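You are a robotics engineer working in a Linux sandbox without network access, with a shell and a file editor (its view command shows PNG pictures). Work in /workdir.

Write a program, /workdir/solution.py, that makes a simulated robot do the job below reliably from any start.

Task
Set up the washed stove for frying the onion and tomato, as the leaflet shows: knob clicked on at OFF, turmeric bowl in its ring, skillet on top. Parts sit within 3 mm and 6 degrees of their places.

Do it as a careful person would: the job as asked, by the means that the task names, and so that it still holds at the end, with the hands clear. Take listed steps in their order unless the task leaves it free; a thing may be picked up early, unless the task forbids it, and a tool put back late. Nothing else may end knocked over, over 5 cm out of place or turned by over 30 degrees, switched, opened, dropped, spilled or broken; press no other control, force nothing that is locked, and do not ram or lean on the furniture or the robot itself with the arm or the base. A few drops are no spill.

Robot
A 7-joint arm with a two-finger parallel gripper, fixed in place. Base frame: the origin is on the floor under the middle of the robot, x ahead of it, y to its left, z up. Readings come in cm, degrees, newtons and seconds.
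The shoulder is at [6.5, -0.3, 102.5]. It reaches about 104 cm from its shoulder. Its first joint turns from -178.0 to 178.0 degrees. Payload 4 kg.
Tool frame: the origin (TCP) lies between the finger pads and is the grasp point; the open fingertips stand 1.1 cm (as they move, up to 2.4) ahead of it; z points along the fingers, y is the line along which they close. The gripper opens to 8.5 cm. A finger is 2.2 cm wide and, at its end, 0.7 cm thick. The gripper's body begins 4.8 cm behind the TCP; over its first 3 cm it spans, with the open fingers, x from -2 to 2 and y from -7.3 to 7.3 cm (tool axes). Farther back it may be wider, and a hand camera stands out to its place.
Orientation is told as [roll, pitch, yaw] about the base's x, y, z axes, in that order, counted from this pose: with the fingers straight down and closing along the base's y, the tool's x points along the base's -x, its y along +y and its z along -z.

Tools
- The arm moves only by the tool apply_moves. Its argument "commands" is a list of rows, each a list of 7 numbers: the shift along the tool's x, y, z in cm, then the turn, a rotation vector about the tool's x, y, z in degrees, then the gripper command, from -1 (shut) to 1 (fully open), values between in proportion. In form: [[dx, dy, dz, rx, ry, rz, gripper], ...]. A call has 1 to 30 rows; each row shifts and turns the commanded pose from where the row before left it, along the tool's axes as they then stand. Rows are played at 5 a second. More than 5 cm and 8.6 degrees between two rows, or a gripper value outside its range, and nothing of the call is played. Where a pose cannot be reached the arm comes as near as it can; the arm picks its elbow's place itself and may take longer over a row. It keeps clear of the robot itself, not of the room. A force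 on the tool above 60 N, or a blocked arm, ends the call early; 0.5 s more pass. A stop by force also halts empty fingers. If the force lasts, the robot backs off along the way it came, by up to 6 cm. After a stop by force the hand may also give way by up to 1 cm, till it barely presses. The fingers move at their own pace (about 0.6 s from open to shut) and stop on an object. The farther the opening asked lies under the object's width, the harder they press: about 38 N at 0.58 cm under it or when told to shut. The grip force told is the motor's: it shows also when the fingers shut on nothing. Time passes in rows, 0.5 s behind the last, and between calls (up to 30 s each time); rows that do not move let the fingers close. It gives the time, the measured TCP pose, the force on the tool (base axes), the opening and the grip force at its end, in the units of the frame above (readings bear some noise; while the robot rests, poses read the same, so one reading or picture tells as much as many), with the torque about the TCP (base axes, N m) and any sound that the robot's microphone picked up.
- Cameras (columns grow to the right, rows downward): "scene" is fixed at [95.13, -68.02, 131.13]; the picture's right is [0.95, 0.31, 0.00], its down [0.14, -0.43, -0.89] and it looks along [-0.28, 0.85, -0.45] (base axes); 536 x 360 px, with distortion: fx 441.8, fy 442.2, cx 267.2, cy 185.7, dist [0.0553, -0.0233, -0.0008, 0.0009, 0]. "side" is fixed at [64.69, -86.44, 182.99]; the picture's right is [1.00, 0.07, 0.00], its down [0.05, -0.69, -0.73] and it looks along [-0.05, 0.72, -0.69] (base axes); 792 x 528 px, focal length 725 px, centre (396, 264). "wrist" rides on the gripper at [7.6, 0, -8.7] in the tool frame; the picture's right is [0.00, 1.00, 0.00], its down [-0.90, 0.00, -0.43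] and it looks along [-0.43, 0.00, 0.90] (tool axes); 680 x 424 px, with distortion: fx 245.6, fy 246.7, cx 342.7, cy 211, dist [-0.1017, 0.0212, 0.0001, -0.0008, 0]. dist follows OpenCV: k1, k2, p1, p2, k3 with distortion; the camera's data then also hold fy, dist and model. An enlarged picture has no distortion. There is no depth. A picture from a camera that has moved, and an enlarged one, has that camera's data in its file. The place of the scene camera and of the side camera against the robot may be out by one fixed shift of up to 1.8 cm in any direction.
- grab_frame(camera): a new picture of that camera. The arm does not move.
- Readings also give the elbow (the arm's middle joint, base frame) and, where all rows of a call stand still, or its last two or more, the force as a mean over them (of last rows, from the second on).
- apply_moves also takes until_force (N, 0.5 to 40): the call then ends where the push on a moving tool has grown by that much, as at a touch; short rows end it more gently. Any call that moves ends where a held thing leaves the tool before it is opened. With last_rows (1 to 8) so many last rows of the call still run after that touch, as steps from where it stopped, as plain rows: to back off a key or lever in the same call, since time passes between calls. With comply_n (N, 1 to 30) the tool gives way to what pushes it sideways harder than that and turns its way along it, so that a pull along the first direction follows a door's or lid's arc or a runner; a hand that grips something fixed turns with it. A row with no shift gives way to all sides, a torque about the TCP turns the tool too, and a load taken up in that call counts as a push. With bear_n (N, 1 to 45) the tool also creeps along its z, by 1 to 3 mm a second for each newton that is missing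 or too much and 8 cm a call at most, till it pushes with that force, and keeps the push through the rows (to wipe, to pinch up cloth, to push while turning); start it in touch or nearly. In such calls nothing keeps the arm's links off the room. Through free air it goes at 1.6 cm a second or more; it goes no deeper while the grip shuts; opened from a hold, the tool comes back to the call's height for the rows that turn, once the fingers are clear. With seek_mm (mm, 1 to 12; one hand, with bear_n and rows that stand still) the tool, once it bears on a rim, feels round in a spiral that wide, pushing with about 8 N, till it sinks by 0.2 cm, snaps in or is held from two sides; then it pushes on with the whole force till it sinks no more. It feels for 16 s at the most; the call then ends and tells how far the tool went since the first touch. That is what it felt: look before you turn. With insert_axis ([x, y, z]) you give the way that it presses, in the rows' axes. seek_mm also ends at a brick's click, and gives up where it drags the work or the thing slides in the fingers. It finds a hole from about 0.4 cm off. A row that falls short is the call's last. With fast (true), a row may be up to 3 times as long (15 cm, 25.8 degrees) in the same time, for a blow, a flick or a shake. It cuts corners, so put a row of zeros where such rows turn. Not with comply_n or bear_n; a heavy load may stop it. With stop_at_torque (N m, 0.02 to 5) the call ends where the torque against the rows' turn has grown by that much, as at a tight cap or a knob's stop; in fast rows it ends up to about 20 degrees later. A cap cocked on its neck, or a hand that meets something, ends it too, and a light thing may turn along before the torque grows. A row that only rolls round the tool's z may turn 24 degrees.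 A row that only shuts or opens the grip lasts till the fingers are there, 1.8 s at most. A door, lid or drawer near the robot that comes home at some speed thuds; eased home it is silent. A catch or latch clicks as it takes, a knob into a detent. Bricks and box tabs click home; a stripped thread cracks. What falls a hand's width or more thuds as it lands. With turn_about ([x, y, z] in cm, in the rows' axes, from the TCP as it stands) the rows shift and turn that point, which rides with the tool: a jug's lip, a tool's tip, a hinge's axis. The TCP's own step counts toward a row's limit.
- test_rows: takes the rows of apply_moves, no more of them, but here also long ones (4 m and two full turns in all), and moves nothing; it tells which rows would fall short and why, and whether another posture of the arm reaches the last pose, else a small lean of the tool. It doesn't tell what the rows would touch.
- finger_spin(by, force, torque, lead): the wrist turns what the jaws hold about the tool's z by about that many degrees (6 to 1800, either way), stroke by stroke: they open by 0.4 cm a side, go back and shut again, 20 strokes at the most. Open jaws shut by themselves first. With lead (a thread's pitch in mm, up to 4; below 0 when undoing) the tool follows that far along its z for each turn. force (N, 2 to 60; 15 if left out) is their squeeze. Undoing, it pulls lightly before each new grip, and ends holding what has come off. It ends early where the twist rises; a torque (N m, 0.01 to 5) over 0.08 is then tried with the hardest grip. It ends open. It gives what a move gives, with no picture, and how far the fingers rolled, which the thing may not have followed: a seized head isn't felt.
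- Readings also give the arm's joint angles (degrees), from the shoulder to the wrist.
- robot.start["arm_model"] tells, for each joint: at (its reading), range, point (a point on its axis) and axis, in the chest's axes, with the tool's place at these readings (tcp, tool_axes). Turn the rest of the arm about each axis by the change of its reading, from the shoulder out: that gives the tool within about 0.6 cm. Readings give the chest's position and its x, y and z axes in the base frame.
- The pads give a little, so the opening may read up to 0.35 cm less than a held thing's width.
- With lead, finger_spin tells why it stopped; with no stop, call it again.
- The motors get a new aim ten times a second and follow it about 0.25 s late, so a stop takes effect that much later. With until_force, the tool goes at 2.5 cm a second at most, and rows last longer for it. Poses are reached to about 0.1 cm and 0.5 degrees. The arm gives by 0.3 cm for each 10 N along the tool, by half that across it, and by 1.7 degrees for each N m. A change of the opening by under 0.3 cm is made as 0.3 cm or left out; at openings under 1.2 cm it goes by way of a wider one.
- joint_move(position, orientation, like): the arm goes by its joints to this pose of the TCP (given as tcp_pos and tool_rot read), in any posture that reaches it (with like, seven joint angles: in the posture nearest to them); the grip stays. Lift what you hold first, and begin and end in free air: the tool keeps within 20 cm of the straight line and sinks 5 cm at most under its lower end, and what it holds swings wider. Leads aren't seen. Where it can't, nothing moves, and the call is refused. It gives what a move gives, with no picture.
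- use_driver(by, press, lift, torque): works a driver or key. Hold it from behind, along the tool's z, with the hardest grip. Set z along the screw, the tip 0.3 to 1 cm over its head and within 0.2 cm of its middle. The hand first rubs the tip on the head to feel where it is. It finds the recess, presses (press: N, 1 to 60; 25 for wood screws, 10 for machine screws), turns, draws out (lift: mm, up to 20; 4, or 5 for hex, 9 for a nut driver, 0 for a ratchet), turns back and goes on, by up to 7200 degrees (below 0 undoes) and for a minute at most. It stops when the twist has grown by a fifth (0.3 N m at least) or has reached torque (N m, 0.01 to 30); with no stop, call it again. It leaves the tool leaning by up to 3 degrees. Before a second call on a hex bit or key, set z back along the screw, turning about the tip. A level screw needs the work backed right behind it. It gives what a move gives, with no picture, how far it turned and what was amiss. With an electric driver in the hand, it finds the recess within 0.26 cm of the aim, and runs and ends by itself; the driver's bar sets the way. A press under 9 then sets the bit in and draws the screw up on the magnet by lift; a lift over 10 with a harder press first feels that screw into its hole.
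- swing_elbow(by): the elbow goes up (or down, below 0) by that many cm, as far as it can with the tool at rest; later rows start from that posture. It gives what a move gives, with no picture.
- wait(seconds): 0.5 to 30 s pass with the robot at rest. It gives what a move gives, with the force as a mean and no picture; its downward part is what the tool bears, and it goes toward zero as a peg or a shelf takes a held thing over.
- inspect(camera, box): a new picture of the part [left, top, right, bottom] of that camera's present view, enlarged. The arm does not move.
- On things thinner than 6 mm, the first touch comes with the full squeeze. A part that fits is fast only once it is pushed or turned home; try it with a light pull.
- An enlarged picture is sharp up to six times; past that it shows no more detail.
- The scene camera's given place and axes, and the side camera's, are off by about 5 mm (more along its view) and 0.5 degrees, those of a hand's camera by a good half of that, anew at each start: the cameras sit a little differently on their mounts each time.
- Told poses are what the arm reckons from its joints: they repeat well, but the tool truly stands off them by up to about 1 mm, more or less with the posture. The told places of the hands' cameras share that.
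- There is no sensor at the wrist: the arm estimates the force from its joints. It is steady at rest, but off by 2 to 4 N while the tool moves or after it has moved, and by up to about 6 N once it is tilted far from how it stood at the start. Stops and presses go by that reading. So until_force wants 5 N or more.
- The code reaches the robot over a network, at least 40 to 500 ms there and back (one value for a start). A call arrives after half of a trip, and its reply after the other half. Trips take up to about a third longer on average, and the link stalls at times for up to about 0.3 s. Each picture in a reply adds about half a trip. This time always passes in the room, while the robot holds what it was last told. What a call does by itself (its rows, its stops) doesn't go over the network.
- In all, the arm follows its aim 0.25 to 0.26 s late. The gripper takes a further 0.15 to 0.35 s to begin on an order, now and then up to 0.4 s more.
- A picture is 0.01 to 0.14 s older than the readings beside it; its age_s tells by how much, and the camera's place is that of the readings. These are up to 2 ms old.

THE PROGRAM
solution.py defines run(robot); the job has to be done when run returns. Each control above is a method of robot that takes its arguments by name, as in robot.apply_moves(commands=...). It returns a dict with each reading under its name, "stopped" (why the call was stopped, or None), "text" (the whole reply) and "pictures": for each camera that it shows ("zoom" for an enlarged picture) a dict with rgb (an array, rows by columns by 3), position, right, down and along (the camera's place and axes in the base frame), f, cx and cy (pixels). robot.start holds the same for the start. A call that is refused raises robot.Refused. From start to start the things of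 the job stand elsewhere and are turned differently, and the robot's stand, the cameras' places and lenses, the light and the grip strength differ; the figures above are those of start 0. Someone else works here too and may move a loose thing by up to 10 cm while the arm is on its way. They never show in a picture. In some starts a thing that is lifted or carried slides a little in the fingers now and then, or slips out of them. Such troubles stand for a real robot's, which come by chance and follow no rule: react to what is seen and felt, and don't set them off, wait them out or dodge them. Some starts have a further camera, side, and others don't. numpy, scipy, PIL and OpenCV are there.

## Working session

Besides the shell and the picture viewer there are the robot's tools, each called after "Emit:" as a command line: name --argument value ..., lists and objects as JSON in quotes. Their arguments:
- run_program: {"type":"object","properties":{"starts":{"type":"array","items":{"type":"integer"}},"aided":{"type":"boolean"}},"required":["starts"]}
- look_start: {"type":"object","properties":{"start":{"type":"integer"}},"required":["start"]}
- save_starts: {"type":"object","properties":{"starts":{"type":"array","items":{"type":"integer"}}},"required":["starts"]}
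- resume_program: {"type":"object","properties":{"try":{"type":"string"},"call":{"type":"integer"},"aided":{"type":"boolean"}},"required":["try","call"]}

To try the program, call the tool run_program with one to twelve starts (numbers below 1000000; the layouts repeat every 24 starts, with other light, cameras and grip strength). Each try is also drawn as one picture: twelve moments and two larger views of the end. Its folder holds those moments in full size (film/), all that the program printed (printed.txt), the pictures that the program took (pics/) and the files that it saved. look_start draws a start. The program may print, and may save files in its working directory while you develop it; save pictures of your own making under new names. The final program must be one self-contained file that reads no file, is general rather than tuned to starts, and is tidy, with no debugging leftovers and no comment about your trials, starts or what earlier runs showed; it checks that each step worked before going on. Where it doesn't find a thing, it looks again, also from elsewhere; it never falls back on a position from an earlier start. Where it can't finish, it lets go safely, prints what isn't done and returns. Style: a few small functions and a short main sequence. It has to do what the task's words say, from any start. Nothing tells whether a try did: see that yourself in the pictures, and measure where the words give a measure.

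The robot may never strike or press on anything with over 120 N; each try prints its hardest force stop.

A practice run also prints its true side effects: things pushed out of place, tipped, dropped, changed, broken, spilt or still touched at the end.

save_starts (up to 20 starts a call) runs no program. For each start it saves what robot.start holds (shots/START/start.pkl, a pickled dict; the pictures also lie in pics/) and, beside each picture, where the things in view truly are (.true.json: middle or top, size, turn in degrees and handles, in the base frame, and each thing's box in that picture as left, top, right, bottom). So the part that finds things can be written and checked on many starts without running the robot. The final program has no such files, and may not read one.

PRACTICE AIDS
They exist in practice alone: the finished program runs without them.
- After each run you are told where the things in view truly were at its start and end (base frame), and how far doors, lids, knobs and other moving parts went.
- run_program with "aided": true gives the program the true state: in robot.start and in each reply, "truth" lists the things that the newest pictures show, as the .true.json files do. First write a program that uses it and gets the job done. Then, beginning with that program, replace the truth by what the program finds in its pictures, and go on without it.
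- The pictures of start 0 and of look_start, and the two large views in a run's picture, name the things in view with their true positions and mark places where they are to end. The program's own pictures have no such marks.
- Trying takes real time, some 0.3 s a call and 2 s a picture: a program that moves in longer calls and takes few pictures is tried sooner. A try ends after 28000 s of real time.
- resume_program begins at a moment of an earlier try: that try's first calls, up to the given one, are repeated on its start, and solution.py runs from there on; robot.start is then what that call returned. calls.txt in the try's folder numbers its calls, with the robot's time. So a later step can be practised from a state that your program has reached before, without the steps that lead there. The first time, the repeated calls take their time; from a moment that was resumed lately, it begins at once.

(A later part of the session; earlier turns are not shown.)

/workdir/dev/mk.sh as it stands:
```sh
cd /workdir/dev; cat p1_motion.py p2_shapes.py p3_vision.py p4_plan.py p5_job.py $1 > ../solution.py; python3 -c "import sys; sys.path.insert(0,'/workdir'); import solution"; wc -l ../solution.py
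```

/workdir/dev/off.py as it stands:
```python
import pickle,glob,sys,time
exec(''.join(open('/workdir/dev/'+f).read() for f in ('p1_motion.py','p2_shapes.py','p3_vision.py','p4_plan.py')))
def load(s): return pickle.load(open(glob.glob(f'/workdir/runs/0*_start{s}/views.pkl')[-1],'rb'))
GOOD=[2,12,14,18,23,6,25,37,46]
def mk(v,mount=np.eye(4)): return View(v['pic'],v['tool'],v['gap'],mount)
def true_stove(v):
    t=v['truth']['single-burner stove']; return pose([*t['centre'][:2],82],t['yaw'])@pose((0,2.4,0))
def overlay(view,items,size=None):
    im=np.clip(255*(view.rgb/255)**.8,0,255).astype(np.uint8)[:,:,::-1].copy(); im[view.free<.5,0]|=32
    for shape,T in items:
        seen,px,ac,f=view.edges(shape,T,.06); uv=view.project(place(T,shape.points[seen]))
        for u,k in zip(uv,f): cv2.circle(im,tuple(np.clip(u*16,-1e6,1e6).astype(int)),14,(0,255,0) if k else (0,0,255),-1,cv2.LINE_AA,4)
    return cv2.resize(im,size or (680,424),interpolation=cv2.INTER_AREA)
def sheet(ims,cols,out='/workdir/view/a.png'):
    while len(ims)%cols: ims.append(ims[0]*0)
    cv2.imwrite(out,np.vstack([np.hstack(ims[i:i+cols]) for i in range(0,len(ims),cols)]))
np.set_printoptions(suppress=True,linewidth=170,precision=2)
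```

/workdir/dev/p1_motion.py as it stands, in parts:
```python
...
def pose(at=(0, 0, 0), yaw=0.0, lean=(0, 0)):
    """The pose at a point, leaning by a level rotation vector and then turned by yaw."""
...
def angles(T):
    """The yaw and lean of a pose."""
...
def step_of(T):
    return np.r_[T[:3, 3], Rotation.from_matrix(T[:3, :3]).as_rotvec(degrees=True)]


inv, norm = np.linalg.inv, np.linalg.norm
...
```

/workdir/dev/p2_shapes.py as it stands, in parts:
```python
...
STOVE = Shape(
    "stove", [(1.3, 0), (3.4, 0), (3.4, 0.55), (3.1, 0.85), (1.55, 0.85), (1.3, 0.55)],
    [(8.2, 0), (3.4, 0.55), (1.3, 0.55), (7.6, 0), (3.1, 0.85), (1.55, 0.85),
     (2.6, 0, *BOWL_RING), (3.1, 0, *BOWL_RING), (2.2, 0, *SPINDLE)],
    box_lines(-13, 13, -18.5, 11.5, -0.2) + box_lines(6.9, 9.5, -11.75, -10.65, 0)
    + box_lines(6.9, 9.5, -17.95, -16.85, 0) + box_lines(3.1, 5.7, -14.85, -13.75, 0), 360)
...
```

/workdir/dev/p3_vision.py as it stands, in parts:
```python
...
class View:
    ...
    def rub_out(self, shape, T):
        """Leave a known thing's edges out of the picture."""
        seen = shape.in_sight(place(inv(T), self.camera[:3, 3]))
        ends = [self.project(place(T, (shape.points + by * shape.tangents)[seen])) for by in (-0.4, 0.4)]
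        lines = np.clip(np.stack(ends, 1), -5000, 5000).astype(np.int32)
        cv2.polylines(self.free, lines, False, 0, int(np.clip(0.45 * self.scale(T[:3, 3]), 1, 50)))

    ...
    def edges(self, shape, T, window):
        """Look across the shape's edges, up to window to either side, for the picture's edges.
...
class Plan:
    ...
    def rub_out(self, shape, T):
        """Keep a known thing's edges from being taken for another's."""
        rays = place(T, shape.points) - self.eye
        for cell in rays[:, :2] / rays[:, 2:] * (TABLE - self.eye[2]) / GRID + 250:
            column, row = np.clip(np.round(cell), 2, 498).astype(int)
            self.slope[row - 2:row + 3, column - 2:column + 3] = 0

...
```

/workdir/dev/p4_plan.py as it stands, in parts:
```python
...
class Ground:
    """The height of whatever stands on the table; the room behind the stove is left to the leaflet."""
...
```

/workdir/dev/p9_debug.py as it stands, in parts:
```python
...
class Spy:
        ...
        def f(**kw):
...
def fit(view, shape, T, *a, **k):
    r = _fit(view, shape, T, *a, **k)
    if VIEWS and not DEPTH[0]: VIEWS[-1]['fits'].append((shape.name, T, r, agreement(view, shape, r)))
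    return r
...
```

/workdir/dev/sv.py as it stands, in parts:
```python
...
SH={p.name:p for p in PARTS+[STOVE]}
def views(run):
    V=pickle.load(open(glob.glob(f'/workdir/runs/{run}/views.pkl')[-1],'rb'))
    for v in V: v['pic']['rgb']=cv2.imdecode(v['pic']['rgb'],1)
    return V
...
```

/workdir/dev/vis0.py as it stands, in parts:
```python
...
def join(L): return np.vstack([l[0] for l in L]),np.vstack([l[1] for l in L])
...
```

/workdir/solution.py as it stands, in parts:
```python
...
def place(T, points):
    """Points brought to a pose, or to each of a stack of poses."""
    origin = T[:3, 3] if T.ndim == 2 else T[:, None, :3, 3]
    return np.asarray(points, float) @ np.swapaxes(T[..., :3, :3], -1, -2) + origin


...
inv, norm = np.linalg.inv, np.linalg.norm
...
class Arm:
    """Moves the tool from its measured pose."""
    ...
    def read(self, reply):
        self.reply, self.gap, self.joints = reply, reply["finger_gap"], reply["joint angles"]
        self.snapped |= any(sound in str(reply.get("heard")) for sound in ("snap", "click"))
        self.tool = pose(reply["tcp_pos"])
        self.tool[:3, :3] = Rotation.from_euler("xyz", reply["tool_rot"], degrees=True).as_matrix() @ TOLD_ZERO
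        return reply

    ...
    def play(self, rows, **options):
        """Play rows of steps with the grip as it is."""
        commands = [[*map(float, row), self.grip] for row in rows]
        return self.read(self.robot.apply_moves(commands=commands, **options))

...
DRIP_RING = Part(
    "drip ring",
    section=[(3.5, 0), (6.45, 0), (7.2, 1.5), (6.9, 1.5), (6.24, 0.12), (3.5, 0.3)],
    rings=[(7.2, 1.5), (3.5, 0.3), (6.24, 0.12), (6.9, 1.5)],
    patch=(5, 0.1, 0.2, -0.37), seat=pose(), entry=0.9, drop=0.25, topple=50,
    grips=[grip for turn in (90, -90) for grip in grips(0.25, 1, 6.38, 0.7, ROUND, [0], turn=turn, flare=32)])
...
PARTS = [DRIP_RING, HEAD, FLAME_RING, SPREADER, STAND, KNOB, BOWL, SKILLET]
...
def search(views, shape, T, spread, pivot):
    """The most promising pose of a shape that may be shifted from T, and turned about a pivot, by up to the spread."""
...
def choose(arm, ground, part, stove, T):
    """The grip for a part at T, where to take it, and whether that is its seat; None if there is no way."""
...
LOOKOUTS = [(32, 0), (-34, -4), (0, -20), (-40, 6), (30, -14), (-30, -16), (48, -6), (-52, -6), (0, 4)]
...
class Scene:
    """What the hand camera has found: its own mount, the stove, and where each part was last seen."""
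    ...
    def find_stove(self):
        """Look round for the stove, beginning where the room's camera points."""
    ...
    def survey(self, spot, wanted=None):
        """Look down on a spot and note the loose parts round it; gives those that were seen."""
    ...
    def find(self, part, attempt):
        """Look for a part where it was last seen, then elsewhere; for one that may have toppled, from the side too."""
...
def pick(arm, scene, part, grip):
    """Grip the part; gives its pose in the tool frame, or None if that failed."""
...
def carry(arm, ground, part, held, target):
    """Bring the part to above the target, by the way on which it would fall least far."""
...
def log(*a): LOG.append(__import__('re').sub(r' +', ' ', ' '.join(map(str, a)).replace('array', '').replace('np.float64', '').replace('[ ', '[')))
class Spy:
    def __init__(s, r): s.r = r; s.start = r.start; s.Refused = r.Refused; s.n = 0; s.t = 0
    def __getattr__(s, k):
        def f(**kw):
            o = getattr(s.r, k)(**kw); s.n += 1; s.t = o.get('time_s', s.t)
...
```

View /workdir/view/a.png

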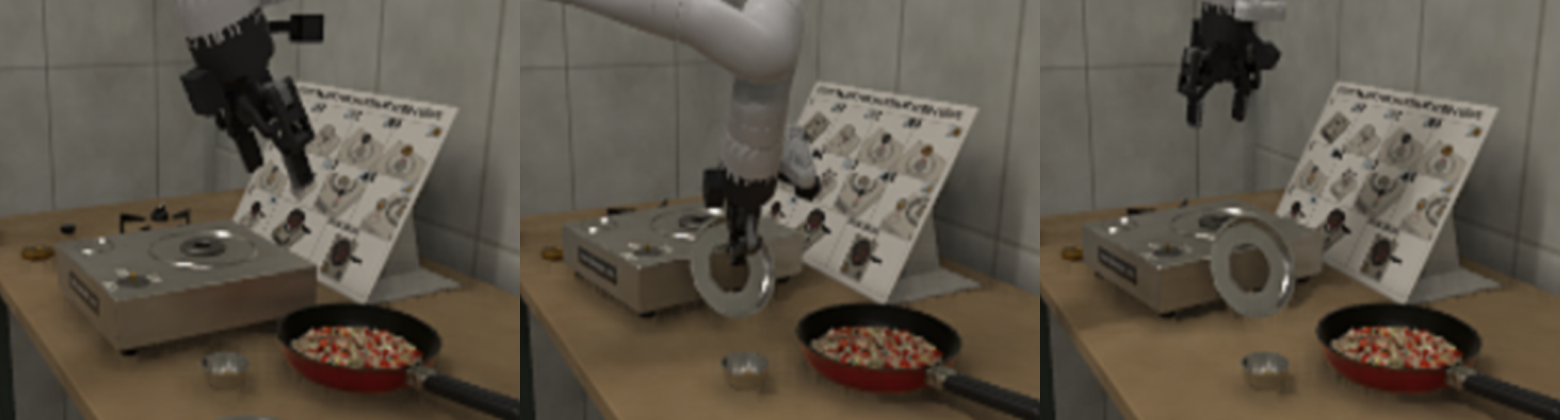

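```bash
cd /workdir/dev; cp ../solution.py sol_029.py; cat > p8_carry.py <<'EOF'


np.set_printoptions(suppress=True, linewidth=170, precision=2)
def run(robot):
    arm = Arm(robot); scene = Scene(arm)
    scene.find_stove()
    for spot in LOOKOUTS:
        if len(scene.places) < len(PARTS): scene.survey(place(scene.stove, (*spot, 0)))
    part = DRIP_RING
    scene.find(part, 0)
    ground = scene.ground(without=part)
    grip, target, final = choose(arm, ground, part, scene.stove, scene.places[part])
    held = pick(arm, scene, part, grip)
    def move(*goals, speed=20, touch=None):
        rows = arm.rows(goals, speed)
        print([place(ground.frame, (g @ held)[:3, 3]) for g in goals])
        for i in range(0, len(rows), 4):
            r = arm.play(rows[i:i + 4])
            t = [t for t in r.get('truth') or [] if t['name'] in ('drip ring', 'single-burner stove')]
            p = robot.grab_frame(camera='scene')
            t = [(t['name'][:4], t['tilt'], t['centre'], t['foot_top_z']) for t in p.get('truth') or [] if t['name'] in ('drip ring', 'single-burner stove')]
            print(i, r['time_s'], place(ground.frame, (arm.tool @ held)[:3, 3]), r['ft_force'], r['finger_gap'], r['stopped'], t)
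    arm.move = move
    carry(arm, ground, part, held, target)
EOF
sh mk.sh p8_carry.py; python3 - <<'EOF'
import glob,re,numpy as np
for d in sorted(glob.glob('/workdir/runs/02[46789]*')):
    L=open(d+'/log.txt').read().split('\n'); cur=''
    for i,l in enumerate(L):
        if re.match(r'[A-Z]{3}',l) and 't=' in l: cur=l.split(' t=')[0][-8:]
        if ' hand (' in l:
            v=np.array([float(x) for x in re.search(r'\[(.*?)\]',l)[1].replace(',',' ').split()])
            if np.linalg.norm(v[3:5])>3.5 or np.linalg.norm(v[:3])>.5: print(d[-12:],cur,l.split()[0],re.search(r'q=(....)',l)[1],v.round(1))
EOF
```

```text
1300 ../solution.py
/024_start16 NER HEAD #125 0.88 [ 0.2 -0.1 -0.2 -2.4  4.8  5.2]
/024_start19 ED STAND #157 0.84 [ 0.1 -0.2 -0.6 -4.8  0.4 -0.5]
/024_start27 SKILLET #244 0.72 [ 0.4  0.2 -0.1  0.   0.4  0. ]
/024_start29 GAS KNOB #177 0.84 [ 0.2 -0.  -1.2  0.1  0.  -2.4]
/026_start32 ED STAND #363 0.89 [-0.1 -0.7 -0.8 -6.6  0.1  0.3]
/026_start42 SPREADER #130 1.00 [-0.1 -0.   0.  -3.7  5.2  3.2]
027_start102 GAS KNOB #188 0.96 [-0.  -0.4  0.3  0.4  0.1  2.6]
027_start102 SKILLET #278 0.66 [-0.6  0.3 -0.2 -0.6  0.5  4.5]
027_start105 SPREADER #126 0.94 [ -0.1  -0.2  -0.  -18.2   5.4  -1.4]
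027_start106 ED STAND #170 0.67 [ 0.1 -0.4 -0.6 -3.2 -1.1  1.6]
027_start108 ED STAND #191 0.77 [ 0.  -0.1 -0.6 -5.9 -0.8  1.1]
027_start108 SKILLET #293 0.80 [ 0.  -0.1 -1.1 -0.6  2.8 -1.6]
027_start110 GAS KNOB #191 0.67 [ 0.2  0.2 -0.  13.8 -3.9  9.2]
027_start110 GAS KNOB #195 0.67 [ 0.   0.1  0.   8.7 -2.9 -2.9]
028_start114 ED STAND #184 0.68 [ 0.2 -0.6 -1.1 -6.5  0.4 -0.1]
028_start117 ED STAND #155 0.57 [ 0.2 -1.1 -1.8 -8.  -3.2  0.3]
028_start117 ED STAND #158 0.67 [-0.3  0.4  1.4  3.8  1.2  0.3]
028_start118 SPREADER #212 0.97 [ 0.1  0.1 -0.   1.6 -9.7  5.8]
028_start118 ED STAND #240 0.69 [-0.1 -0.9 -1.  -7.9 -0.1  0.2]
028_start120 SKILLET #308 0.66 [-0.5  0.4 -0.4  0.8  1.7  4. ]
029_start130 ED STAND #178 0.61 [ 0.3 -0.7 -1.6 -5.7 -1.6  0.1]
029_start130 ED STAND #184 0.52 [ 0.2 -0.6 -1.6 -5.3 -2.2  0.2]
```

Emit:
run_program --starts '[126]' --aided true

```text
start 126: the program ran to its end; ended at 129 s after 73 calls; force stops 0; side effects: sv drip is still touched; picture: runs/030_start126/film.png
truly, at the start (base frame, cm): single-burner stove middle [58.4, 37.2, 78.6], turned -45.0 degrees; drip ring middle [78.0, 0.5, 74.7], turned 110.0 degrees; burner head middle [11.6, 54.3, 75.8], turned 7.0 degrees; flame ring middle [25.8, 49.9, 74.7], turned 169.0 degrees; flame spreader middle [24.0, 64.4, 74.8], turned -134.0 degrees; pronged stand middle [45.2, 60.3, 76.7], turned 122.0 degrees; turmeric bowl middle [70.4, 16.0, 75.3], turned -163.0 degrees; onion skillet middle [90.1, 21.2, 76.8], turned -40.0 degrees; gas knob middle [37.1, 79.8, 75.3], turned -4.0 degrees
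truly, at the end (base frame, cm): single-burner stove middle [58.4, 37.2, 78.6], turned -45.0 degrees; drip ring middle [60.2, 39.2, 85.1], turned 155.0 degrees; burner head middle [11.6, 54.3, 75.8], turned 7.0 degrees; flame ring middle [25.8, 49.9, 74.7], turned 169.0 degrees; flame spreader middle [24.0, 64.4, 74.8], turned -134.0 degrees; pronged stand middle [45.2, 60.3, 76.7], turned 122.0 degrees; turmeric bowl middle [70.4, 16.0, 75.3], turned -163.0 degrees; onion skillet middle [90.1, 21.2, 76.8], turned -40.0 degrees; gas knob middle [37.1, 79.8, 75.3], turned -4.0 degrees; leaflet middle [75.0, 67.1, 87.3], turned -44.0 degrees
[array([ 39.81, -14.78,  -6.65]), array([ 35.87, -13.23,  -6.66]), array([ 35.87, -13.23,  -4.09]), array([ 29.03, -10.61,  -4.09]), array([ 29.03, -10.61,  -2.63]), array([23.24, -8.44, -2.63]), array([23.24, -8.44,  1.32]), array([11.9 , -4.29,  1.3 ]), array([11.9 , -4.29,  2.15]), array([0.  , 0.  , 2.14]), array([0. , 0. , 2.1])]
0 107.3 [ 37.21 -13.74  -6.59] [-1.4, -1.0, 1.1] 0.26 None [('sing', 0, [58.4, 37.2, 78.6], [74.0, 83.2]), ('drip', 1, [77.0, 3.1, 76.2], [75.3, 77.2])]
4 109.2 [ 35.81 -13.3   -4.09] [-1.0, -0.5, -1.6] 0.26 None [('sing', 0, [58.4, 37.2, 78.6], [74.0, 83.2]), ('drip', 1, [76.3, 4.4, 78.8], [77.8, 79.7])]
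8 111.1 [ 30.75 -11.25  -4.04] [-1.0, -0.5, -0.6] 0.26 None [('sing', 0, [58.4, 37.2, 78.6], [74.0, 83.2]), ('drip', 1, [74.1, 9.4, 78.8], [77.9, 79.7])]
12 113.0 [ 28.57 -10.37  -2.6 ] [-2.3, -0.2, -1.3] 0.26 None [('sing', 0, [58.4, 37.2, 78.6], [74.0, 83.2]), ('drip', 1, [73.2, 11.5, 80.3], [79.4, 81.2])]
16 114.9 [23.61 -8.54 -2.64] [-2.3, 0.3, -0.7] 0.26 None [('sing', 0, [58.4, 37.2, 78.6], [74.0, 83.2]), ('drip', 1, [71.0, 16.3, 80.3], [79.4, 81.2])]
20 116.9 [23.25 -8.47 -0.  ] [-1.7, -0.5, -0.3] 0.26 None [('sing', 0, [58.4, 37.2, 78.6], [74.0, 83.2]), ('drip', 1, [70.8, 16.7, 82.9], [82.0, 83.8])]
24 118.8 [21.64 -7.83  1.34] [-1.7, -0.5, -0.6] 0.26 None [('sing', 0, [58.4, 37.2, 78.6], [74.0, 83.2]), ('drip', 1, [70.1, 18.3, 84.2], [83.3, 85.1])]
28 120.7 [15.04 -5.45  1.29] [-0.9, -1.2, -0.4] 0.26 None [('sing', 0, [58.4, 37.2, 78.6], [74.0, 83.2]), ('drip', 1, [67.1, 24.6, 84.2], [83.3, 85.1])]
32 122.6 [11.89 -4.26  2.07] [-2.1, 0.8, -1.3] 0.26 None [('sing', 0, [58.4, 37.2, 78.6], [74.0, 83.2]), ('drip', 1, [65.7, 27.7, 85.1], [84.1, 86.0])]
36 124.5 [ 7.44 -2.68  2.17] [-2.2, -1.8, -1.9] 0.26 None [('sing', 0, [58.4, 37.2, 78.6], [74.0, 83.2]), ('drip', 1, [63.6, 32.0, 85.1], [84.2, 86.1])]
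40 126.4 [ 1.52 -0.54  2.14] [-1.3, -0.8, -0.9] 0.26 None [('sing', 0, [58.4, 37.2, 78.6], [74.0, 83.2]), ('drip', 1, [60.9, 37.7, 85.1], [84.2, 86.0])]
44 128.1 [-0.02  0.03  2.18] [-1.3, -0.6, -0.1] 0.26 None [('sing', 0, [58.4, 37.2, 78.6], [74.0, 83.2]), ('drip', 1, [60.2, 39.2, 85.1], [84.1, 86.0])]
```

```bash
cd /workdir/dev; python3 - <<'EOF'
import pickle,sys,numpy as np
V=pickle.load(open('../runs/029_start126/views.pkl','rb'))
v=V[21]; print(v['n'],[f[0] for f in v['fits']])
d=dict(stove=v['stove'].tolist(),places={k:T.tolist() for k,T in v['places'].items()},T=v['fits'][0][2].tolist(),mount=v['mount'].tolist())
open('state126.txt','w').write('\n\nSTATE = '+repr(d)+'\n')
EOF
ls ../shots | tr '\n' ' '; cat > p8_carry.py <<'EOF'
np.set_printoptions(suppress=True, linewidth=170, precision=2)
def run(robot):
    s = robot.start
    print(list(s))
    arm = Arm.__new__(Arm); arm.robot, arm.grip, arm.snapped = robot, -1.0, False
    arm.shoulder = np.array(SHOULDER); arm.read(s)
    stove = np.array(STATE['stove']); places = {p: np.array(STATE['places'][p.name]) for p in PARTS}
    part = DRIP_RING; T0 = places.pop(part); ground = Ground(stove, places)
    grip, target, final = choose(arm, ground, part, stove, T0)
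    held = inv(arm.tool) @ np.array(STATE['T'])
    def move(*goals, speed=20, touch=None):
        rows = arm.rows(goals, speed)
        for piece in (rows[:CUT], rows[CUT:CUT + 3]):
            r = arm.play(piece)
            p = robot.grab_frame(camera='scene')
            t = [(t['name'][:4], t['tilt'], t['centre'], t['foot_top_z']) for t in p.get('truth') or [] if t['name'] in ('drip ring', 'single-burner stove')]
            print(r['time_s'], place(ground.frame, (arm.tool @ held)[:3, 3]), r['ft_force'], r['finger_gap'], r['stopped'], t)
    arm.move = move
    carry(arm, ground, part, held, target)
EOF
grep -n "shoulder\|robot.start" p8_drop.py p8_skil.py | head
```

```text
34 ['drip ring']
0 1 10 11 12 13 14 15 16 17 18 19 2 20 21 22 23 3 4 5 6 7 8 9 
```

Emit:
save_starts --starts '[126]'

```text
shots/126: start.pkl, pics/000_scene.true.json, pics/000_wrist.true.json, pics/000_side.true.json
```

```bash
cd /workdir/dev; python3 - <<'EOF'
import pickle,numpy as np
s=pickle.load(open('../shots/126/start.pkl','rb'))
open('state126.txt','a').write(f"SHOULDER = {np.add(s['chest position'], s['arm_model']['point'][1]).tolist()}\n")
EOF
cat state126.txt p8_carry.py > p8_tmp.py; echo "CUT = 24" >> p8_tmp.py; sh mk.sh p8_tmp.py
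```

```text
1300 ../solution.py
```

Emit:
resume_program --try "029_start126" --call 39 --aided true

```text
start 126: the program ran to its end; ended at 87 s after 4 calls; force stops 0; side effects: sv drip is still touched; picture: runs/032_start126/film.png
truly, at the start (base frame, cm): single-burner stove middle [58.4, 37.2, 78.6], turned -45.0 degrees; drip ring middle [78.0, 0.5, 74.7], turned 110.0 degrees; burner head middle [11.6, 54.3, 75.8], turned 7.0 degrees; flame ring middle [25.8, 49.9, 74.7], turned 169.0 degrees; flame spreader middle [24.0, 64.4, 74.8], turned -134.0 degrees; pronged stand middle [45.2, 60.3, 76.7], turned 122.0 degrees; turmeric bowl middle [70.4, 16.0, 75.3], turned -163.0 degrees; onion skillet middle [90.1, 21.2, 76.8], turned -40.0 degrees; gas knob middle [37.1, 79.8, 75.3], turned -4.0 degrees
truly, at the end (base frame, cm): single-burner stove middle [58.4, 37.2, 78.6], turned -45.0 degrees; drip ring middle [70.5, 17.5, 83.3], turned 128.0 degrees; burner head middle [11.6, 54.3, 75.8], turned 7.0 degrees; flame ring middle [25.8, 49.9, 74.7], turned 169.0 degrees; flame spreader middle [24.0, 64.4, 74.8], turned -134.0 degrees; pronged stand middle [45.2, 60.3, 76.7], turned 122.0 degrees; turmeric bowl middle [70.4, 16.0, 75.3], turned -163.0 degrees; onion skillet middle [90.1, 21.2, 76.8], turned -40.0 degrees; gas knob middle [37.1, 79.8, 75.3], turned -4.0 degrees
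['stopped', 'text', 'time_s', 'tcp_pos', 'tool_rot', 'ft_force', 'mean force', 'ft_torque', 'finger_gap', 'gripper_force', 'joint angles', 'elbow', "joints allow a turn about the tool's z of", 'chest position', 'chest axes', 'truth', 'pictures', 'arm_model']
84.9 [23.29 -8.57  0.09] [-2.4, 0.6, -1.9] 0.26 None [('sing', 0, [58.4, 37.2, 78.6], [74.0, 83.2]), ('drip', 4, [70.7, 17.0, 82.0], [80.6, 83.4])]
86.6 [22.78 -8.33  1.38] [-2.6, -1.0, 0.4] 0.26 None [('sing', 0, [58.4, 37.2, 78.6], [74.0, 83.2]), ('drip', 4, [70.5, 17.5, 83.3], [81.8, 84.7])]
```

```bash
cd /workdir/dev; sed -n '/^PRONG/,/^GAS/p' ../runs/029_start130/log.txt | cut -c1-150 | head -16; sed -n '/^PRONG/,/^GAS/p' ../runs/028_start117/log.txt | cut -c1-150 | head -12;  sed -n '/^PRONG/,/^GAS/p' ../runs/029_start125/log.txt | grep -E "put|seated" | cut -c1-150; cat sv.py
```

```text
PRONGED STAND t=320 final=True twist 43>-31 tilt 0
 #174 shut 0.40
 #174 pick True v59 q=0.93/1 gap 0.40 vs plan [0.02 0.06 -0.03 0.09 0.11 0.42]
 #176 carry True gap 0.40 
 #177 see_stove v60 ['0.89'] [-0.01 -0.05 0.01 0.02 -0.12 -0.05] 
 #178 hand ('v61 q=0.61/1', ([0.28, -0.67, -1.55, -5.7 , -1.57, 0.08]), '')
 #180 hand ('v62 q=0.57/1', ([-0.08, 0.03, 0.2 , 0.01, 0.88, 0.1 ]), '')
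 #184 hand ('v63 q=0.52/1', ([0.24, -0.55, -1.55, -5.31, -2.16, 0.25]), '')
 #188 put True [0.07 0.02 -0.27 -0.02 -0.05 -0.28] F [0.0, 0.4, -3.6]
 #193 see_stove v64 ['0.92'] [-0.01 0.01 -0.11 0.07 -0.03 -0. ] 
 #194 seated False v65 q=0.91/1 [0.58 0.67 0.34 -0.97 0.74 -0.44] stove [-0.01 0.01 -0.11] | true False
 #197 survey v67 ['skil', 'stan', 'bowl', 'knob']
PRONGED STAND t=373 final=True twist -32>-31 tilt 0
 #204 shut 0.40
 #204 pick True v68 q=0.89/1 gap 0.40 vs plan [0. -0.04 0.05 0.23 -0. -0.19]
 #205 carry True gap 0.40 
PRONGED STAND t=290 final=True twist 6>-35 tilt 0
 #151 shut 0.38
 #151 pick True v53 q=0.90/1 gap 0.38 vs plan [-0. -0.01 0.02 0.25 -0.15 -0.26]
 #153 carry True gap 0.38 
 #154 see_stove v54 ['0.79'] [0.07 -0.01 0.03 0.01 0.02 0.04] 
 #155 hand ('v55 q=0.57/1', ([0.22, -1.13, -1.83, -8.04, -3.25, 0.27]), '')
 #158 hand ('v56 q=0.67/1', ([-0.34, 0.38, 1.39, 3.75, 1.21, 0.26]), '')
 #160 hand ('v57 q=0.70/1', ([-0.03, -0.01, 0.03, 0.05, 0.04, -0.07]), '')
 #163 row 12: touch F=[0.3, 0.1, 1.2] 
 #164 put True [-0.02 -0.05 0.15 0.11 -0.27 -0.13] F [0.2, 0.3, 1.2]
 #169 see_stove v58 ['0.86'] [0.11 -0.02 -0.04 -0.06 -0.03 0.08] 
 #170 seated True v59 q=0.86/1 [-0.04 -0.17 0.05 0.21 0.01 -0.18] stove [0.11 -0.02 -0.04] | true False
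 #189 put True [0.13 0.01 0.08 0.06 -0.43 -0.06] F [2.5, 1.2, 2.9]
 #195 seated False v65 q=0.87/1 [-0.05 0.2 0.11 0.26 -0.03 -0.05] stove [0.14 -0.1 -0.05] | true False
 #217 put True [0.03 -0.05 0.11 0.01 0.09 -0.05] F [-0.4, 0.9, -1.7]
 #223 seated False v73 q=0.84/1 [-0.02 0.2 0.11 0.27 -0.07 0.07] stove [0.13 -0.1 -0.07] | true False
 #242 put True [0.06 0.07 0.12 0.27 0.13 -0.32] F [1.7, 0.4, -0.7]
 #248 seated True v82 q=0.87/1 [-0.02 0.2 0.11 0.28 -0.09 -0.28] stove [0.11 -0.12 -0.05] | true False
from off import *
SH={p.name:p for p in PARTS+[STOVE]}
def views(run):
    V=pickle.load(open(glob.glob(f'/workdir/runs/{run}/views.pkl')[-1],'rb'))
    for v in V: v['pic']['rgb']=cv2.imdecode(v['pic']['rgb'],1)
    return V
def show(v,size=(680,424),label=''):
    w=mk(v,v['mount']); best={}
    for n,T0,T,q in v['fits']:
        if n in SH and (n not in best or q>=best[n][1] or SH[n].period and best[n][2]): best[n]=(T,q,n not in best)
    im=overlay(w,[(SH[n],b[0]) for n,b in best.items()],size); cv2.putText(im,label+v['name'],(4,14),0,.45,(255,255,255),1); return im
if __name__=='__main__':
    ims=[]; n=sum(a.isdigit() for a in sys.argv[1:]); size=(680,424) if n<=6 else (453,282)
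    for a in sys.argv[1:]:
        if not a.isdigit(): V=views(a[1:])
        else: ims.append(show(V[int(a)],size,a+' '))
    sheet(ims,min(n,2) if n<=6 else 3 if n<=9 else 4)
```

```bash
cd /workdir/dev; sh mk.sh; python3 sv.py r029_start130 61 63 r028_start117 55 56
```

```text
1276 ../solution.py
```

View /workdir/view/a.png

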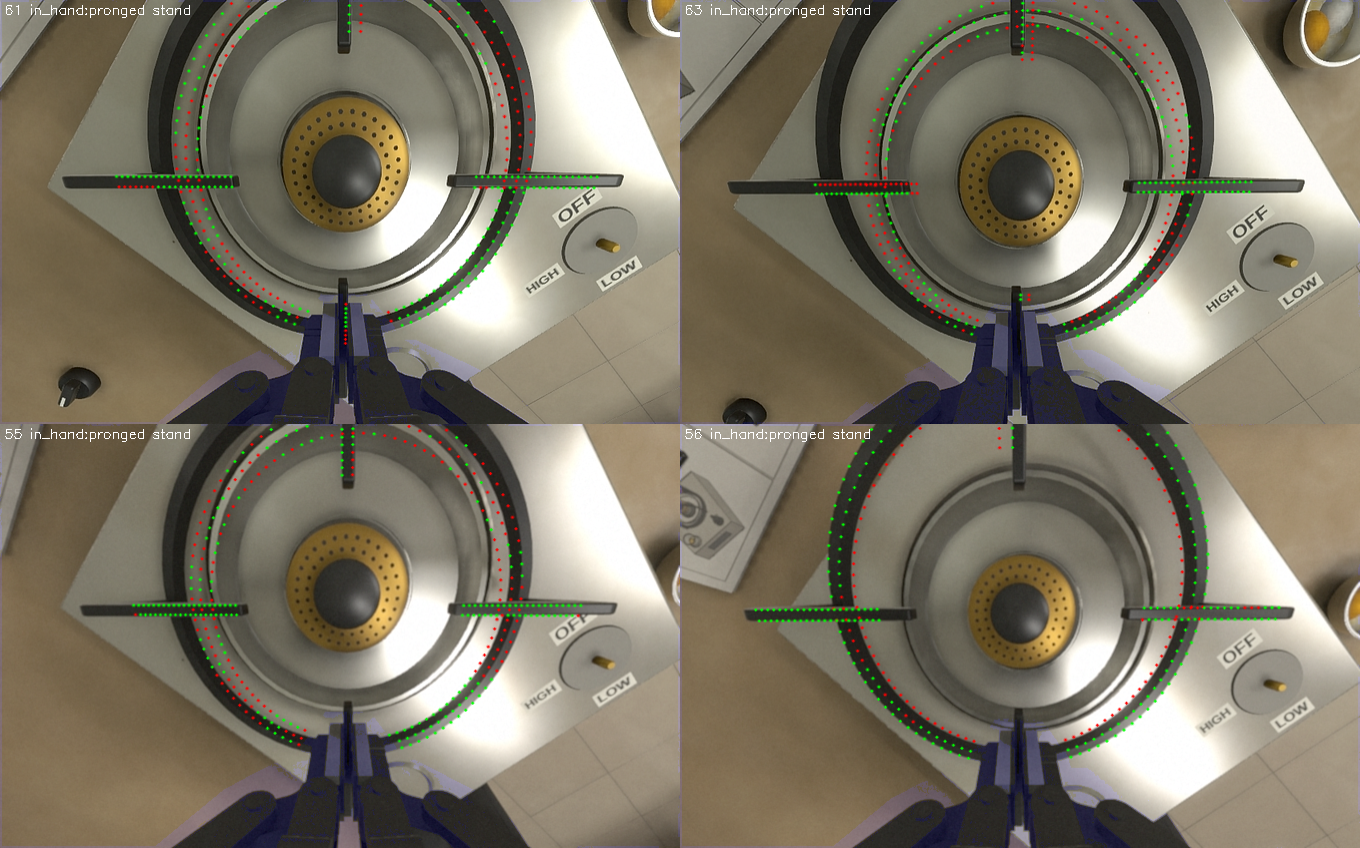

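```bash
cd /workdir/dev; nproc; cat > ih.py <<'EOF'
from sv import *
import multiprocessing as mp, solution as S
def cands(view, shape, T, spread, pivot):
    slack = np.minimum(spread, (0.3, 0.3, 0.2, 2, 2, 3 * bool(shape.period)))
    guess = search([view], shape, T, spread, pivot)
    guesses = [guess @ pose(yaw=-angles(inv(T) @ guess)[0])] * bool(shape.period) + [guess]
    return [fit(view, shape, T, slack)] + [fit(view, shape, start, slack, (0.15, 0.1, 0.06, 0.06)) for start in guesses] + [fit(view, shape, T, slack,(0.15, 0.1, 0.06, 0.06))]
def job(run):
    V=views(run); out=[]; base=None
    for i,v in enumerate(V):
        if not v['name'].startswith('in_hand') or not v['fits']: base=None if v['name'].startswith('pick') else base; continue
        n,T0,T,q=v['fits'][0]; p=SH[n]
        if base is None: base=inv(v['tool'])@T0
        T0=v['tool']@base
        res=[]
        for rub in (0,1):
            w=mk(v,v['mount'])
            if rub:
                w.rub_out(STOVE,v['stove'])
                for o in v['seated']: w.rub_out(SH[o],v['places'][o])
            C=cands(w,p,T0,(0.8,0.3,0.8,10,15,10),v['tool'])
            res.append([(step_of(inv(T0)@c),)+(lambda f:(f.sum(),len(f)))(w.edges(p,c,0.06)[3]) for c in C])
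        out.append((run,i,n,res))
    return out
if __name__=='__main__':
    runs=[d.split('/')[-1] for d in sorted(glob.glob('/workdir/runs/02[789]*'))]
    with mp.Pool(8) as P: R=sum(P.map(job,runs,1),[])
    pickle.dump(R,open('/tmp/ih.pkl','wb')); print(len(R))
EOF
OMP_NUM_THREADS=1 OPENBLAS_NUM_THREADS=1 timeout 570 python3 ih.py
```

```text
2
647
```

```bash
cd /workdir/dev; cat > ih2.py <<'EOF'
import pickle,numpy as np
np.set_printoptions(suppress=True,linewidth=170,precision=2)
R=pickle.load(open('/tmp/ih.pkl','rb'))
def pick(C,c,extra):
    C=C if extra else C[:-1]
    order=[len(C)-1]+list(range(len(C)-1)) if extra else range(len(C))
    sc=[(C[k][1]/1.02**r-c*C[k][2]) for r,k in enumerate(order)]
    return C[list(order)[int(np.argmax(sc))]]
names=sorted({r[2] for r in R})
for rub in (0,1):
  for c,extra in ((0,0),(.5,0),(0,1),(.5,1)):
    o=f'rub{rub} c{c} x{extra}: '
    for n in names:
        P=[pick(r[3][rub],c,extra) for r in R if r[2]==n]
        d=np.array([np.linalg.norm(p[0][:3]) for p in P]); a=np.array([np.linalg.norm(p[0][3:5]) for p in P])
        o+=f'{n.split()[-1][:4]} {((d>.45)|(a>2.5)).sum()}/{len(P)} q{np.mean([p[1]/max(p[2],1) for p in P]):.2f} | '
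    print(o)
for r in R:
    p0,p1,p2=pick(r[3][0],0,0),pick(r[3][0],.5,1),pick(r[3][1],.5,1)
    if any(np.linalg.norm(p[0][:3])>.45 or np.linalg.norm(p[0][3:5])>2.5 for p in (p0,p1,p2)):
        print(r[0][-7:],r[1],r[2][-5:],*[f'{np.linalg.norm(p[0][:3]):.1f}/{np.linalg.norm(p[0][3:5]):.0f}° {p[1]}/{p[2]} |' for p in (p0,p1,p2)])
EOF
python3 ih2.py
```

```text
rub0 c0 x0: head 0/72 q0.94 | ring 3/77 q0.83 | ring 0/76 q0.93 | spre 3/79 q0.94 | knob 7/96 q0.85 | stan 18/87 q0.75 | skil 13/87 q0.75 | bowl 0/73 q0.93 | 
rub0 c0.5 x0: head 0/72 q0.93 | ring 3/77 q0.83 | ring 0/76 q0.93 | spre 3/79 q0.94 | knob 3/96 q0.85 | stan 18/87 q0.75 | skil 13/87 q0.75 | bowl 0/73 q0.93 | 
rub0 c0 x1: head 0/72 q0.93 | ring 3/77 q0.83 | ring 0/76 q0.92 | spre 3/79 q0.94 | knob 7/96 q0.85 | stan 18/87 q0.75 | skil 13/87 q0.75 | bowl 0/73 q0.93 | 
rub0 c0.5 x1: head 0/72 q0.93 | ring 3/77 q0.83 | ring 0/76 q0.92 | spre 3/79 q0.94 | knob 2/96 q0.85 | stan 18/87 q0.75 | skil 13/87 q0.75 | bowl 0/73 q0.92 | 
rub1 c0 x0: head 0/72 q0.94 | ring 6/77 q0.79 | ring 2/76 q0.97 | spre 28/79 q0.93 | knob 10/96 q0.82 | stan 16/87 q0.77 | skil 13/87 q0.75 | bowl 0/73 q0.93 | 
rub1 c0.5 x0: head 0/72 q0.94 | ring 6/77 q0.79 | ring 2/76 q0.97 | spre 19/79 q0.97 | knob 9/96 q0.83 | stan 15/87 q0.77 | skil 13/87 q0.75 | bowl 0/73 q0.93 | 
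rub1 c0 x1: head 0/72 q0.94 | ring 7/77 q0.79 | ring 2/76 q0.97 | spre 28/79 q0.94 | knob 10/96 q0.83 | stan 16/87 q0.77 | skil 13/87 q0.75 | bowl 0/73 q0.93 | 
rub1 c0.5 x1: head 0/72 q0.94 | ring 7/77 q0.79 | ring 2/76 q0.97 | spre 19/79 q0.98 | knob 9/96 q0.83 | stan 15/87 q0.77 | skil 13/87 q0.75 | bowl 0/73 q0.93 | 
tart100 48 eader 0.1/0° 28/31 | 0.1/0° 27/31 | 0.2/3° 8/8 |
tart101 65  knob 0.3/1° 72/86 | 0.3/1° 72/86 | 0.4/4° 61/75 |
tart101 66  knob 0.3/0° 74/86 | 0.3/0° 74/86 | 0.4/3° 64/75 |
tart101 71  knob 0.1/1° 74/87 | 0.1/1° 73/87 | 0.4/6° 33/44 |
tart102 56 stand 0.2/3° 181/276 | 0.2/3° 181/276 | 0.2/0° 182/260 |
tart102 57 stand 0.2/3° 179/275 | 0.2/3° 179/275 | 0.2/1° 165/270 |
tart102 63  knob 0.5/0° 89/93 | 0.5/0° 89/93 | 0.5/0° 89/93 |
tart102 64  knob 0.6/1° 87/93 | 0.6/1° 87/93 | 0.6/1° 87/93 |
tart102 85 illet 0.7/1° 279/422 | 0.7/1° 279/422 | 0.7/1° 305/429 |
tart102 86 illet 0.8/1° 285/407 | 0.8/1° 285/407 | 0.8/1° 278/393 |
tart105 39  ring 0.2/0° 104/111 | 0.2/0° 104/111 | 0.2/3° 25/27 |
tart105 46 eader 0.1/0° 30/31 | 0.1/0° 30/31 | 0.3/3° 5/5 |
tart105 47 eader 0.3/18° 30/32 | 0.3/18° 30/32 | 0.1/0° 8/8 |
tart106 60 stand 0.7/3° 208/312 | 0.7/3° 208/312 | 0.3/2° 174/277 |
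tart106 61 stand 0.4/4° 175/296 | 0.4/4° 175/296 | 0.5/2° 185/280 |
tart107 47 eader 0.1/1° 27/30 | 0.1/1° 27/30 | 0.3/3° 6/6 |
tart108 27  ring 0.3/3° 200/253 | 0.3/3° 200/253 | 0.2/3° 129/177 |
tart108 28  ring 0.4/3° 201/253 | 0.4/3° 201/253 | 0.4/2° 137/185 |
tart108 68 stand 0.6/6° 231/299 | 0.6/6° 231/299 | 0.6/5° 252/292 |
tart108 69 stand 2.3/14° 185/359 | 2.3/14° 185/359 | 0.7/5° 245/285 |
tart108 70 stand 1.6/8° 209/317 | 1.6/8° 209/317 | 0.6/5° 251/290 |
tart108 93 illet 1.1/3° 256/321 | 1.1/3° 256/321 | 0.9/3° 235/312 |
tart108 94 illet 1.4/3° 223/319 | 1.4/3° 223/319 | 1.2/3° 241/307 |
tart109 24  ring 0.3/2° 190/251 | 0.3/2° 190/251 | 0.1/3° 137/194 |
tart109 82 illet 0.4/1° 322/448 | 0.4/1° 322/448 | 0.8/0° 307/413 |
tart110 67  knob 0.2/15° 49/72 | 0.1/0° 45/56 | 0.2/1° 37/48 |
tart110 68  knob 0.3/23° 51/80 | 0.1/0° 45/54 | 0.4/12° 34/37 |
tart110 71  knob 0.5/10° 58/87 | 0.2/0° 46/56 | 0.6/8° 29/38 |
tart110 72  knob 0.5/10° 51/65 | 0.1/0° 47/59 | 0.1/7° 24/31 |
tart110 74  knob 0.5/6° 53/77 | 0.1/0° 48/59 | 0.1/10° 31/37 |
tart111 46 eader 0.1/0° 26/31 | 0.1/0° 26/31 | 0.3/5° 7/7 |
tart111 47 eader 0.1/0° 27/31 | 0.1/0° 27/31 | 0.4/7° 6/6 |
tart112 26  ring 0.3/2° 214/255 | 0.3/2° 214/255 | 0.1/4° 142/192 |
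tart112 44  ring 0.1/0° 101/107 | 0.1/0° 101/107 | 0.4/3° 30/31 |
tart112 84 illet 0.5/1° 305/422 | 0.5/1° 305/422 | 0.4/1° 321/423 |
tart113 51 eader 0.2/0° 31/33 | 0.2/0° 30/32 | 0.2/4° 7/7 |
tart114 57 eader 0.2/1° 30/32 | 0.2/1° 30/32 | 0.3/5° 6/6 |
tart114 64 stand 1.3/7° 224/330 | 1.3/7° 224/330 | 0.6/4° 276/295 |
tart114 65 stand 2.6/17° 193/384 | 2.6/17° 185/375 | 0.5/5° 254/297 |
tart114 66 stand 1.9/14° 182/358 | 1.9/14° 182/358 | 0.6/4° 254/288 |
tart116 23  ring 0.2/1° 199/252 | 0.2/1° 199/252 | 0.1/3° 131/191 |
tart116 49 eader 0.2/1° 28/31 | 0.2/1° 28/31 | 0.3/6° 6/6 |
tart116 50 eader 0.1/1° 30/31 | 0.1/1° 30/31 | 0.4/4° 6/8 |
tart117 55 stand 2.2/9° 196/344 | 2.2/9° 196/344 | 0.8/4° 194/284 |
tart117 56 stand 0.7/5° 175/310 | 0.7/5° 175/310 | 0.8/4° 200/292 |
tart117 57 stand 1.9/8° 220/336 | 1.9/8° 220/336 | 0.7/5° 177/293 |
tart117 81 illet 0.4/3° 290/470 | 0.4/3° 290/470 | 0.6/3° 305/424 |
tart117 82 illet 0.6/3° 325/438 | 0.6/3° 325/438 | 0.6/3° 271/428 |
tart117 83 illet 0.6/3° 309/441 | 0.6/3° 309/441 | 0.6/3° 297/422 |
tart118 72 eader 0.2/10° 31/32 | 0.2/10° 31/32 | 0.1/7° 9/10 |
tart118 73 eader 0.2/10° 30/32 | 0.2/10° 30/32 | 0.0/0° 1/2 |
tart118 80 stand 1.4/8° 250/360 | 1.4/8° 250/360 | 1.4/8° 214/287 |
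tart118 81 stand 1.3/8° 234/361 | 1.3/8° 234/361 | 1.3/8° 223/347 |
tart119 53 eader 0.1/1° 29/31 | 0.1/0° 28/30 | 0.2/3° 8/8 |
tart120 50 eader 0.4/0° 32/32 | 0.4/0° 32/32 | 0.2/7° 6/6 |
tart120 51 eader 0.3/0° 28/32 | 0.3/0° 28/32 | 0.2/3° 9/9 |
tart120 91 illet 0.8/2° 295/445 | 0.8/2° 295/445 | 0.8/2° 287/434 |
tart120 92 illet 0.7/2° 307/460 | 0.7/2° 307/460 | 0.7/3° 284/458 |
tart120 93 illet 0.6/3° 303/465 | 0.6/3° 303/465 | 0.8/2° 314/422 |
tart123 48 eader 0.1/0° 32/32 | 0.1/0° 32/32 | 0.3/5° 9/9 |
tart125 50 eader 0.3/1° 32/33 | 0.3/1° 32/33 | 0.2/4° 9/9 |
tart129 53 eader 0.2/0° 30/31 | 0.1/0° 29/31 | 0.2/3° 7/7 |
tart130 61 stand 1.7/6° 196/322 | 1.7/6° 196/322 | 0.6/5° 213/279 |
tart130 62 stand 0.6/4° 247/293 | 0.6/4° 247/293 | 0.6/4° 239/285 |
tart130 63 stand 0.5/4° 253/297 | 0.5/4° 253/297 | 0.5/4° 242/285 |
tart130 106 illet 0.4/3° 124/148 | 0.4/3° 121/144 | 0.4/3° 109/134 |
tart130 107 illet 0.4/3° 124/145 | 0.4/3° 124/145 | 0.4/3° 116/136 |
tart131 47 eader 0.0/0° 28/30 | 0.0/0° 28/30 | 0.2/6° 7/8 |
tart132 30  ring 0.3/1° 187/253 | 0.3/1° 187/253 | 0.3/3° 127/191 |
tart132 53 eader 0.0/0° 28/31 | 0.0/0° 28/31 | 0.2/3° 7/7 |
tart133 23  ring 0.2/3° 189/253 | 0.2/3° 189/253 | 0.2/3° 147/190 |
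tart133 24  ring 0.3/2° 205/252 | 0.3/2° 205/252 | 0.2/3° 128/186 |
tart133 51 eader 0.4/0° 33/34 | 0.4/0° 33/34 | 0.5/1° 11/11 |
```

```bash
cd /workdir/dev; cat > ih3.py <<'EOF'
from ih import *
def job(run):
    V=views(run); out=[]; base=None
    for i,v in enumerate(V):
        if not v['name'].startswith('in_hand') or not v['fits']: base=None if v['name'].startswith('pick') else base; continue
        n,T0,T,q=v['fits'][0]; p=SH[n]
        if base is None: base=inv(v['tool'])@T0
        if p.radius<3: continue
        T0=v['tool']@base
        w=mk(v,v['mount']); r=mk(v,v['mount']); r.rub_out(STOVE,v['stove'])
        for o in v['seated']: r.rub_out(SH[o],v['places'][o])
        full=(0.8,0.3,0.8,10,15,10); slack=np.minimum(full,(0.3,0.3,0.2,2,2,3*bool(p.period)))
        C=[fit(w,p,T0,slack)]
        for view,sp in ((w,full),(r,full),(w,(0.4,0.1,0.4,1,12,1)),(w,(0.3,0.3,0.6,7,2,2))):
            C.append(fit(w,p,search([view],p,T0,sp,v['tool']),slack,(0.15,0.1,0.06,0.06)))
        out.append((run,i,n,[(step_of(inv(T0)@c),)+(lambda f:(f.sum(),len(f)))(w.edges(p,c,0.06)[3]) for c in C]))
    return out
if __name__=='__main__':
    runs=[d.split('/')[-1] for d in sorted(glob.glob('/workdir/runs/02[789]*'))]
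    with mp.Pool(2) as P: R=sum(P.map(job,runs,1),[])
    pickle.dump(R,open('/tmp/ih3.pkl','wb')); print(len(R))
EOF
OMP_NUM_THREADS=1 OPENBLAS_NUM_THREADS=1 timeout 570 python3 ih3.py; cat > ih4.py <<'EOF'
import pickle,numpy as np
R=pickle.load(open('/tmp/ih3.pkl','rb'))
sc=lambda c:c[1]-.5*c[2]
for n in sorted({r[2] for r in R}):
    o=n
    for use in ((0,1),(0,2),(0,3),(0,4),(0,1,2),(0,1,3),(0,3,4),(0,1,3,4)):
        loss=np.array([max(map(sc,r[3]))-max(sc(r[3][k]) for k in use) for r in R if r[2]==n])
        o+=f' | {"".join(map(str,use))}: {loss.mean():.1f} {(loss>15).sum()}'
    print(o)
for r in R:
    if r[2].endswith('stand') and any(np.linalg.norm(c[0][3:5])>3 for c in [max(r[3],key=sc),max(r[3][:2],key=sc)]):
        print(r[0][-3:],r[1],*[f'{np.linalg.norm(p[0][:3]):.1f}/{np.linalg.norm(p[0][3:5]):.0f}° {sc(p):.0f} |' for p in r[3]])
EOF
python3 ih4.py
```

```text
251
drip ring | 01: 2.1 2 | 02: 5.8 12 | 03: 1.6 0 | 04: 1.1 0 | 012: 1.6 2 | 013: 0.9 0 | 034: 0.5 0 | 0134: 0.2 0
pronged stand | 01: 11.6 19 | 02: 4.4 9 | 03: 4.6 7 | 04: 8.5 12 | 012: 2.8 6 | 013: 2.0 3 | 034: 1.7 2 | 0134: 0.4 0
skillet | 01: 4.8 9 | 02: 3.4 6 | 03: 16.9 23 | 04: 6.1 8 | 012: 1.3 2 | 013: 3.4 7 | 034: 4.9 7 | 0134: 1.0 1
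106 60 0.4/2° 44 | 0.7/3° 52 | 0.4/3° 43 | 0.4/2° 52 | 0.4/3° 60 |
106 61 0.2/1° -2 | 0.4/4° 27 | 0.5/2° 50 | 0.5/2° 50 | 0.5/3° 52 |
108 68 0.1/0° -16 | 0.6/6° 82 | 0.6/5° 110 | 0.6/5° 112 | 1.0/4° 26 |
108 69 0.1/0° -27 | 2.3/14° 6 | 0.7/5° 104 | 0.7/5° 104 | 1.0/4° 16 |
108 70 0.1/0° -14 | 1.6/8° 50 | 0.6/5° 111 | 0.6/5° 111 | 0.5/0° 2 |
114 64 0.3/1° -4 | 1.3/7° 59 | 0.6/4° 133 | 0.6/4° 136 | 0.6/3° 116 |
114 65 0.2/1° -15 | 2.6/17° 1 | 0.6/5° 112 | 0.6/4° 114 | 0.6/3° 103 |
114 66 0.2/1° -11 | 1.9/14° 3 | 0.6/5° 116 | 0.6/4° 110 | 0.6/4° 114 |
117 55 0.3/2° 7 | 2.2/9° 24 | 0.8/4° 58 | 0.8/4° 58 | 0.8/4° 56 |
117 56 0.3/2° -3 | 0.7/5° 20 | 0.8/4° 54 | 0.8/4° 54 | 0.8/5° 92 |
117 57 0.1/1° 2 | 1.9/8° 50 | 0.7/5° 36 | 1.9/12° 14 | 0.8/4° -4 |
118 80 0.3/1° -20 | 1.4/8° 63 | 1.4/8° 71 | 1.4/8° 75 | 1.1/3° -10 |
118 81 0.1/0° -30 | 1.3/8° 52 | 1.3/8° 54 | 1.3/8° 56 | 0.9/5° -10 |
130 61 0.2/2° 10 | 1.7/6° 35 | 0.6/5° 76 | 0.6/4° 100 | 0.6/4° 104 |
130 62 0.3/2° -0 | 0.6/4° 100 | 0.6/4° 100 | 0.6/3° 90 | 0.6/3° 68 |
130 63 0.2/2° 4 | 0.5/4° 106 | 0.5/4° 106 | 0.5/4° 98 | 0.5/4° 105 |
```

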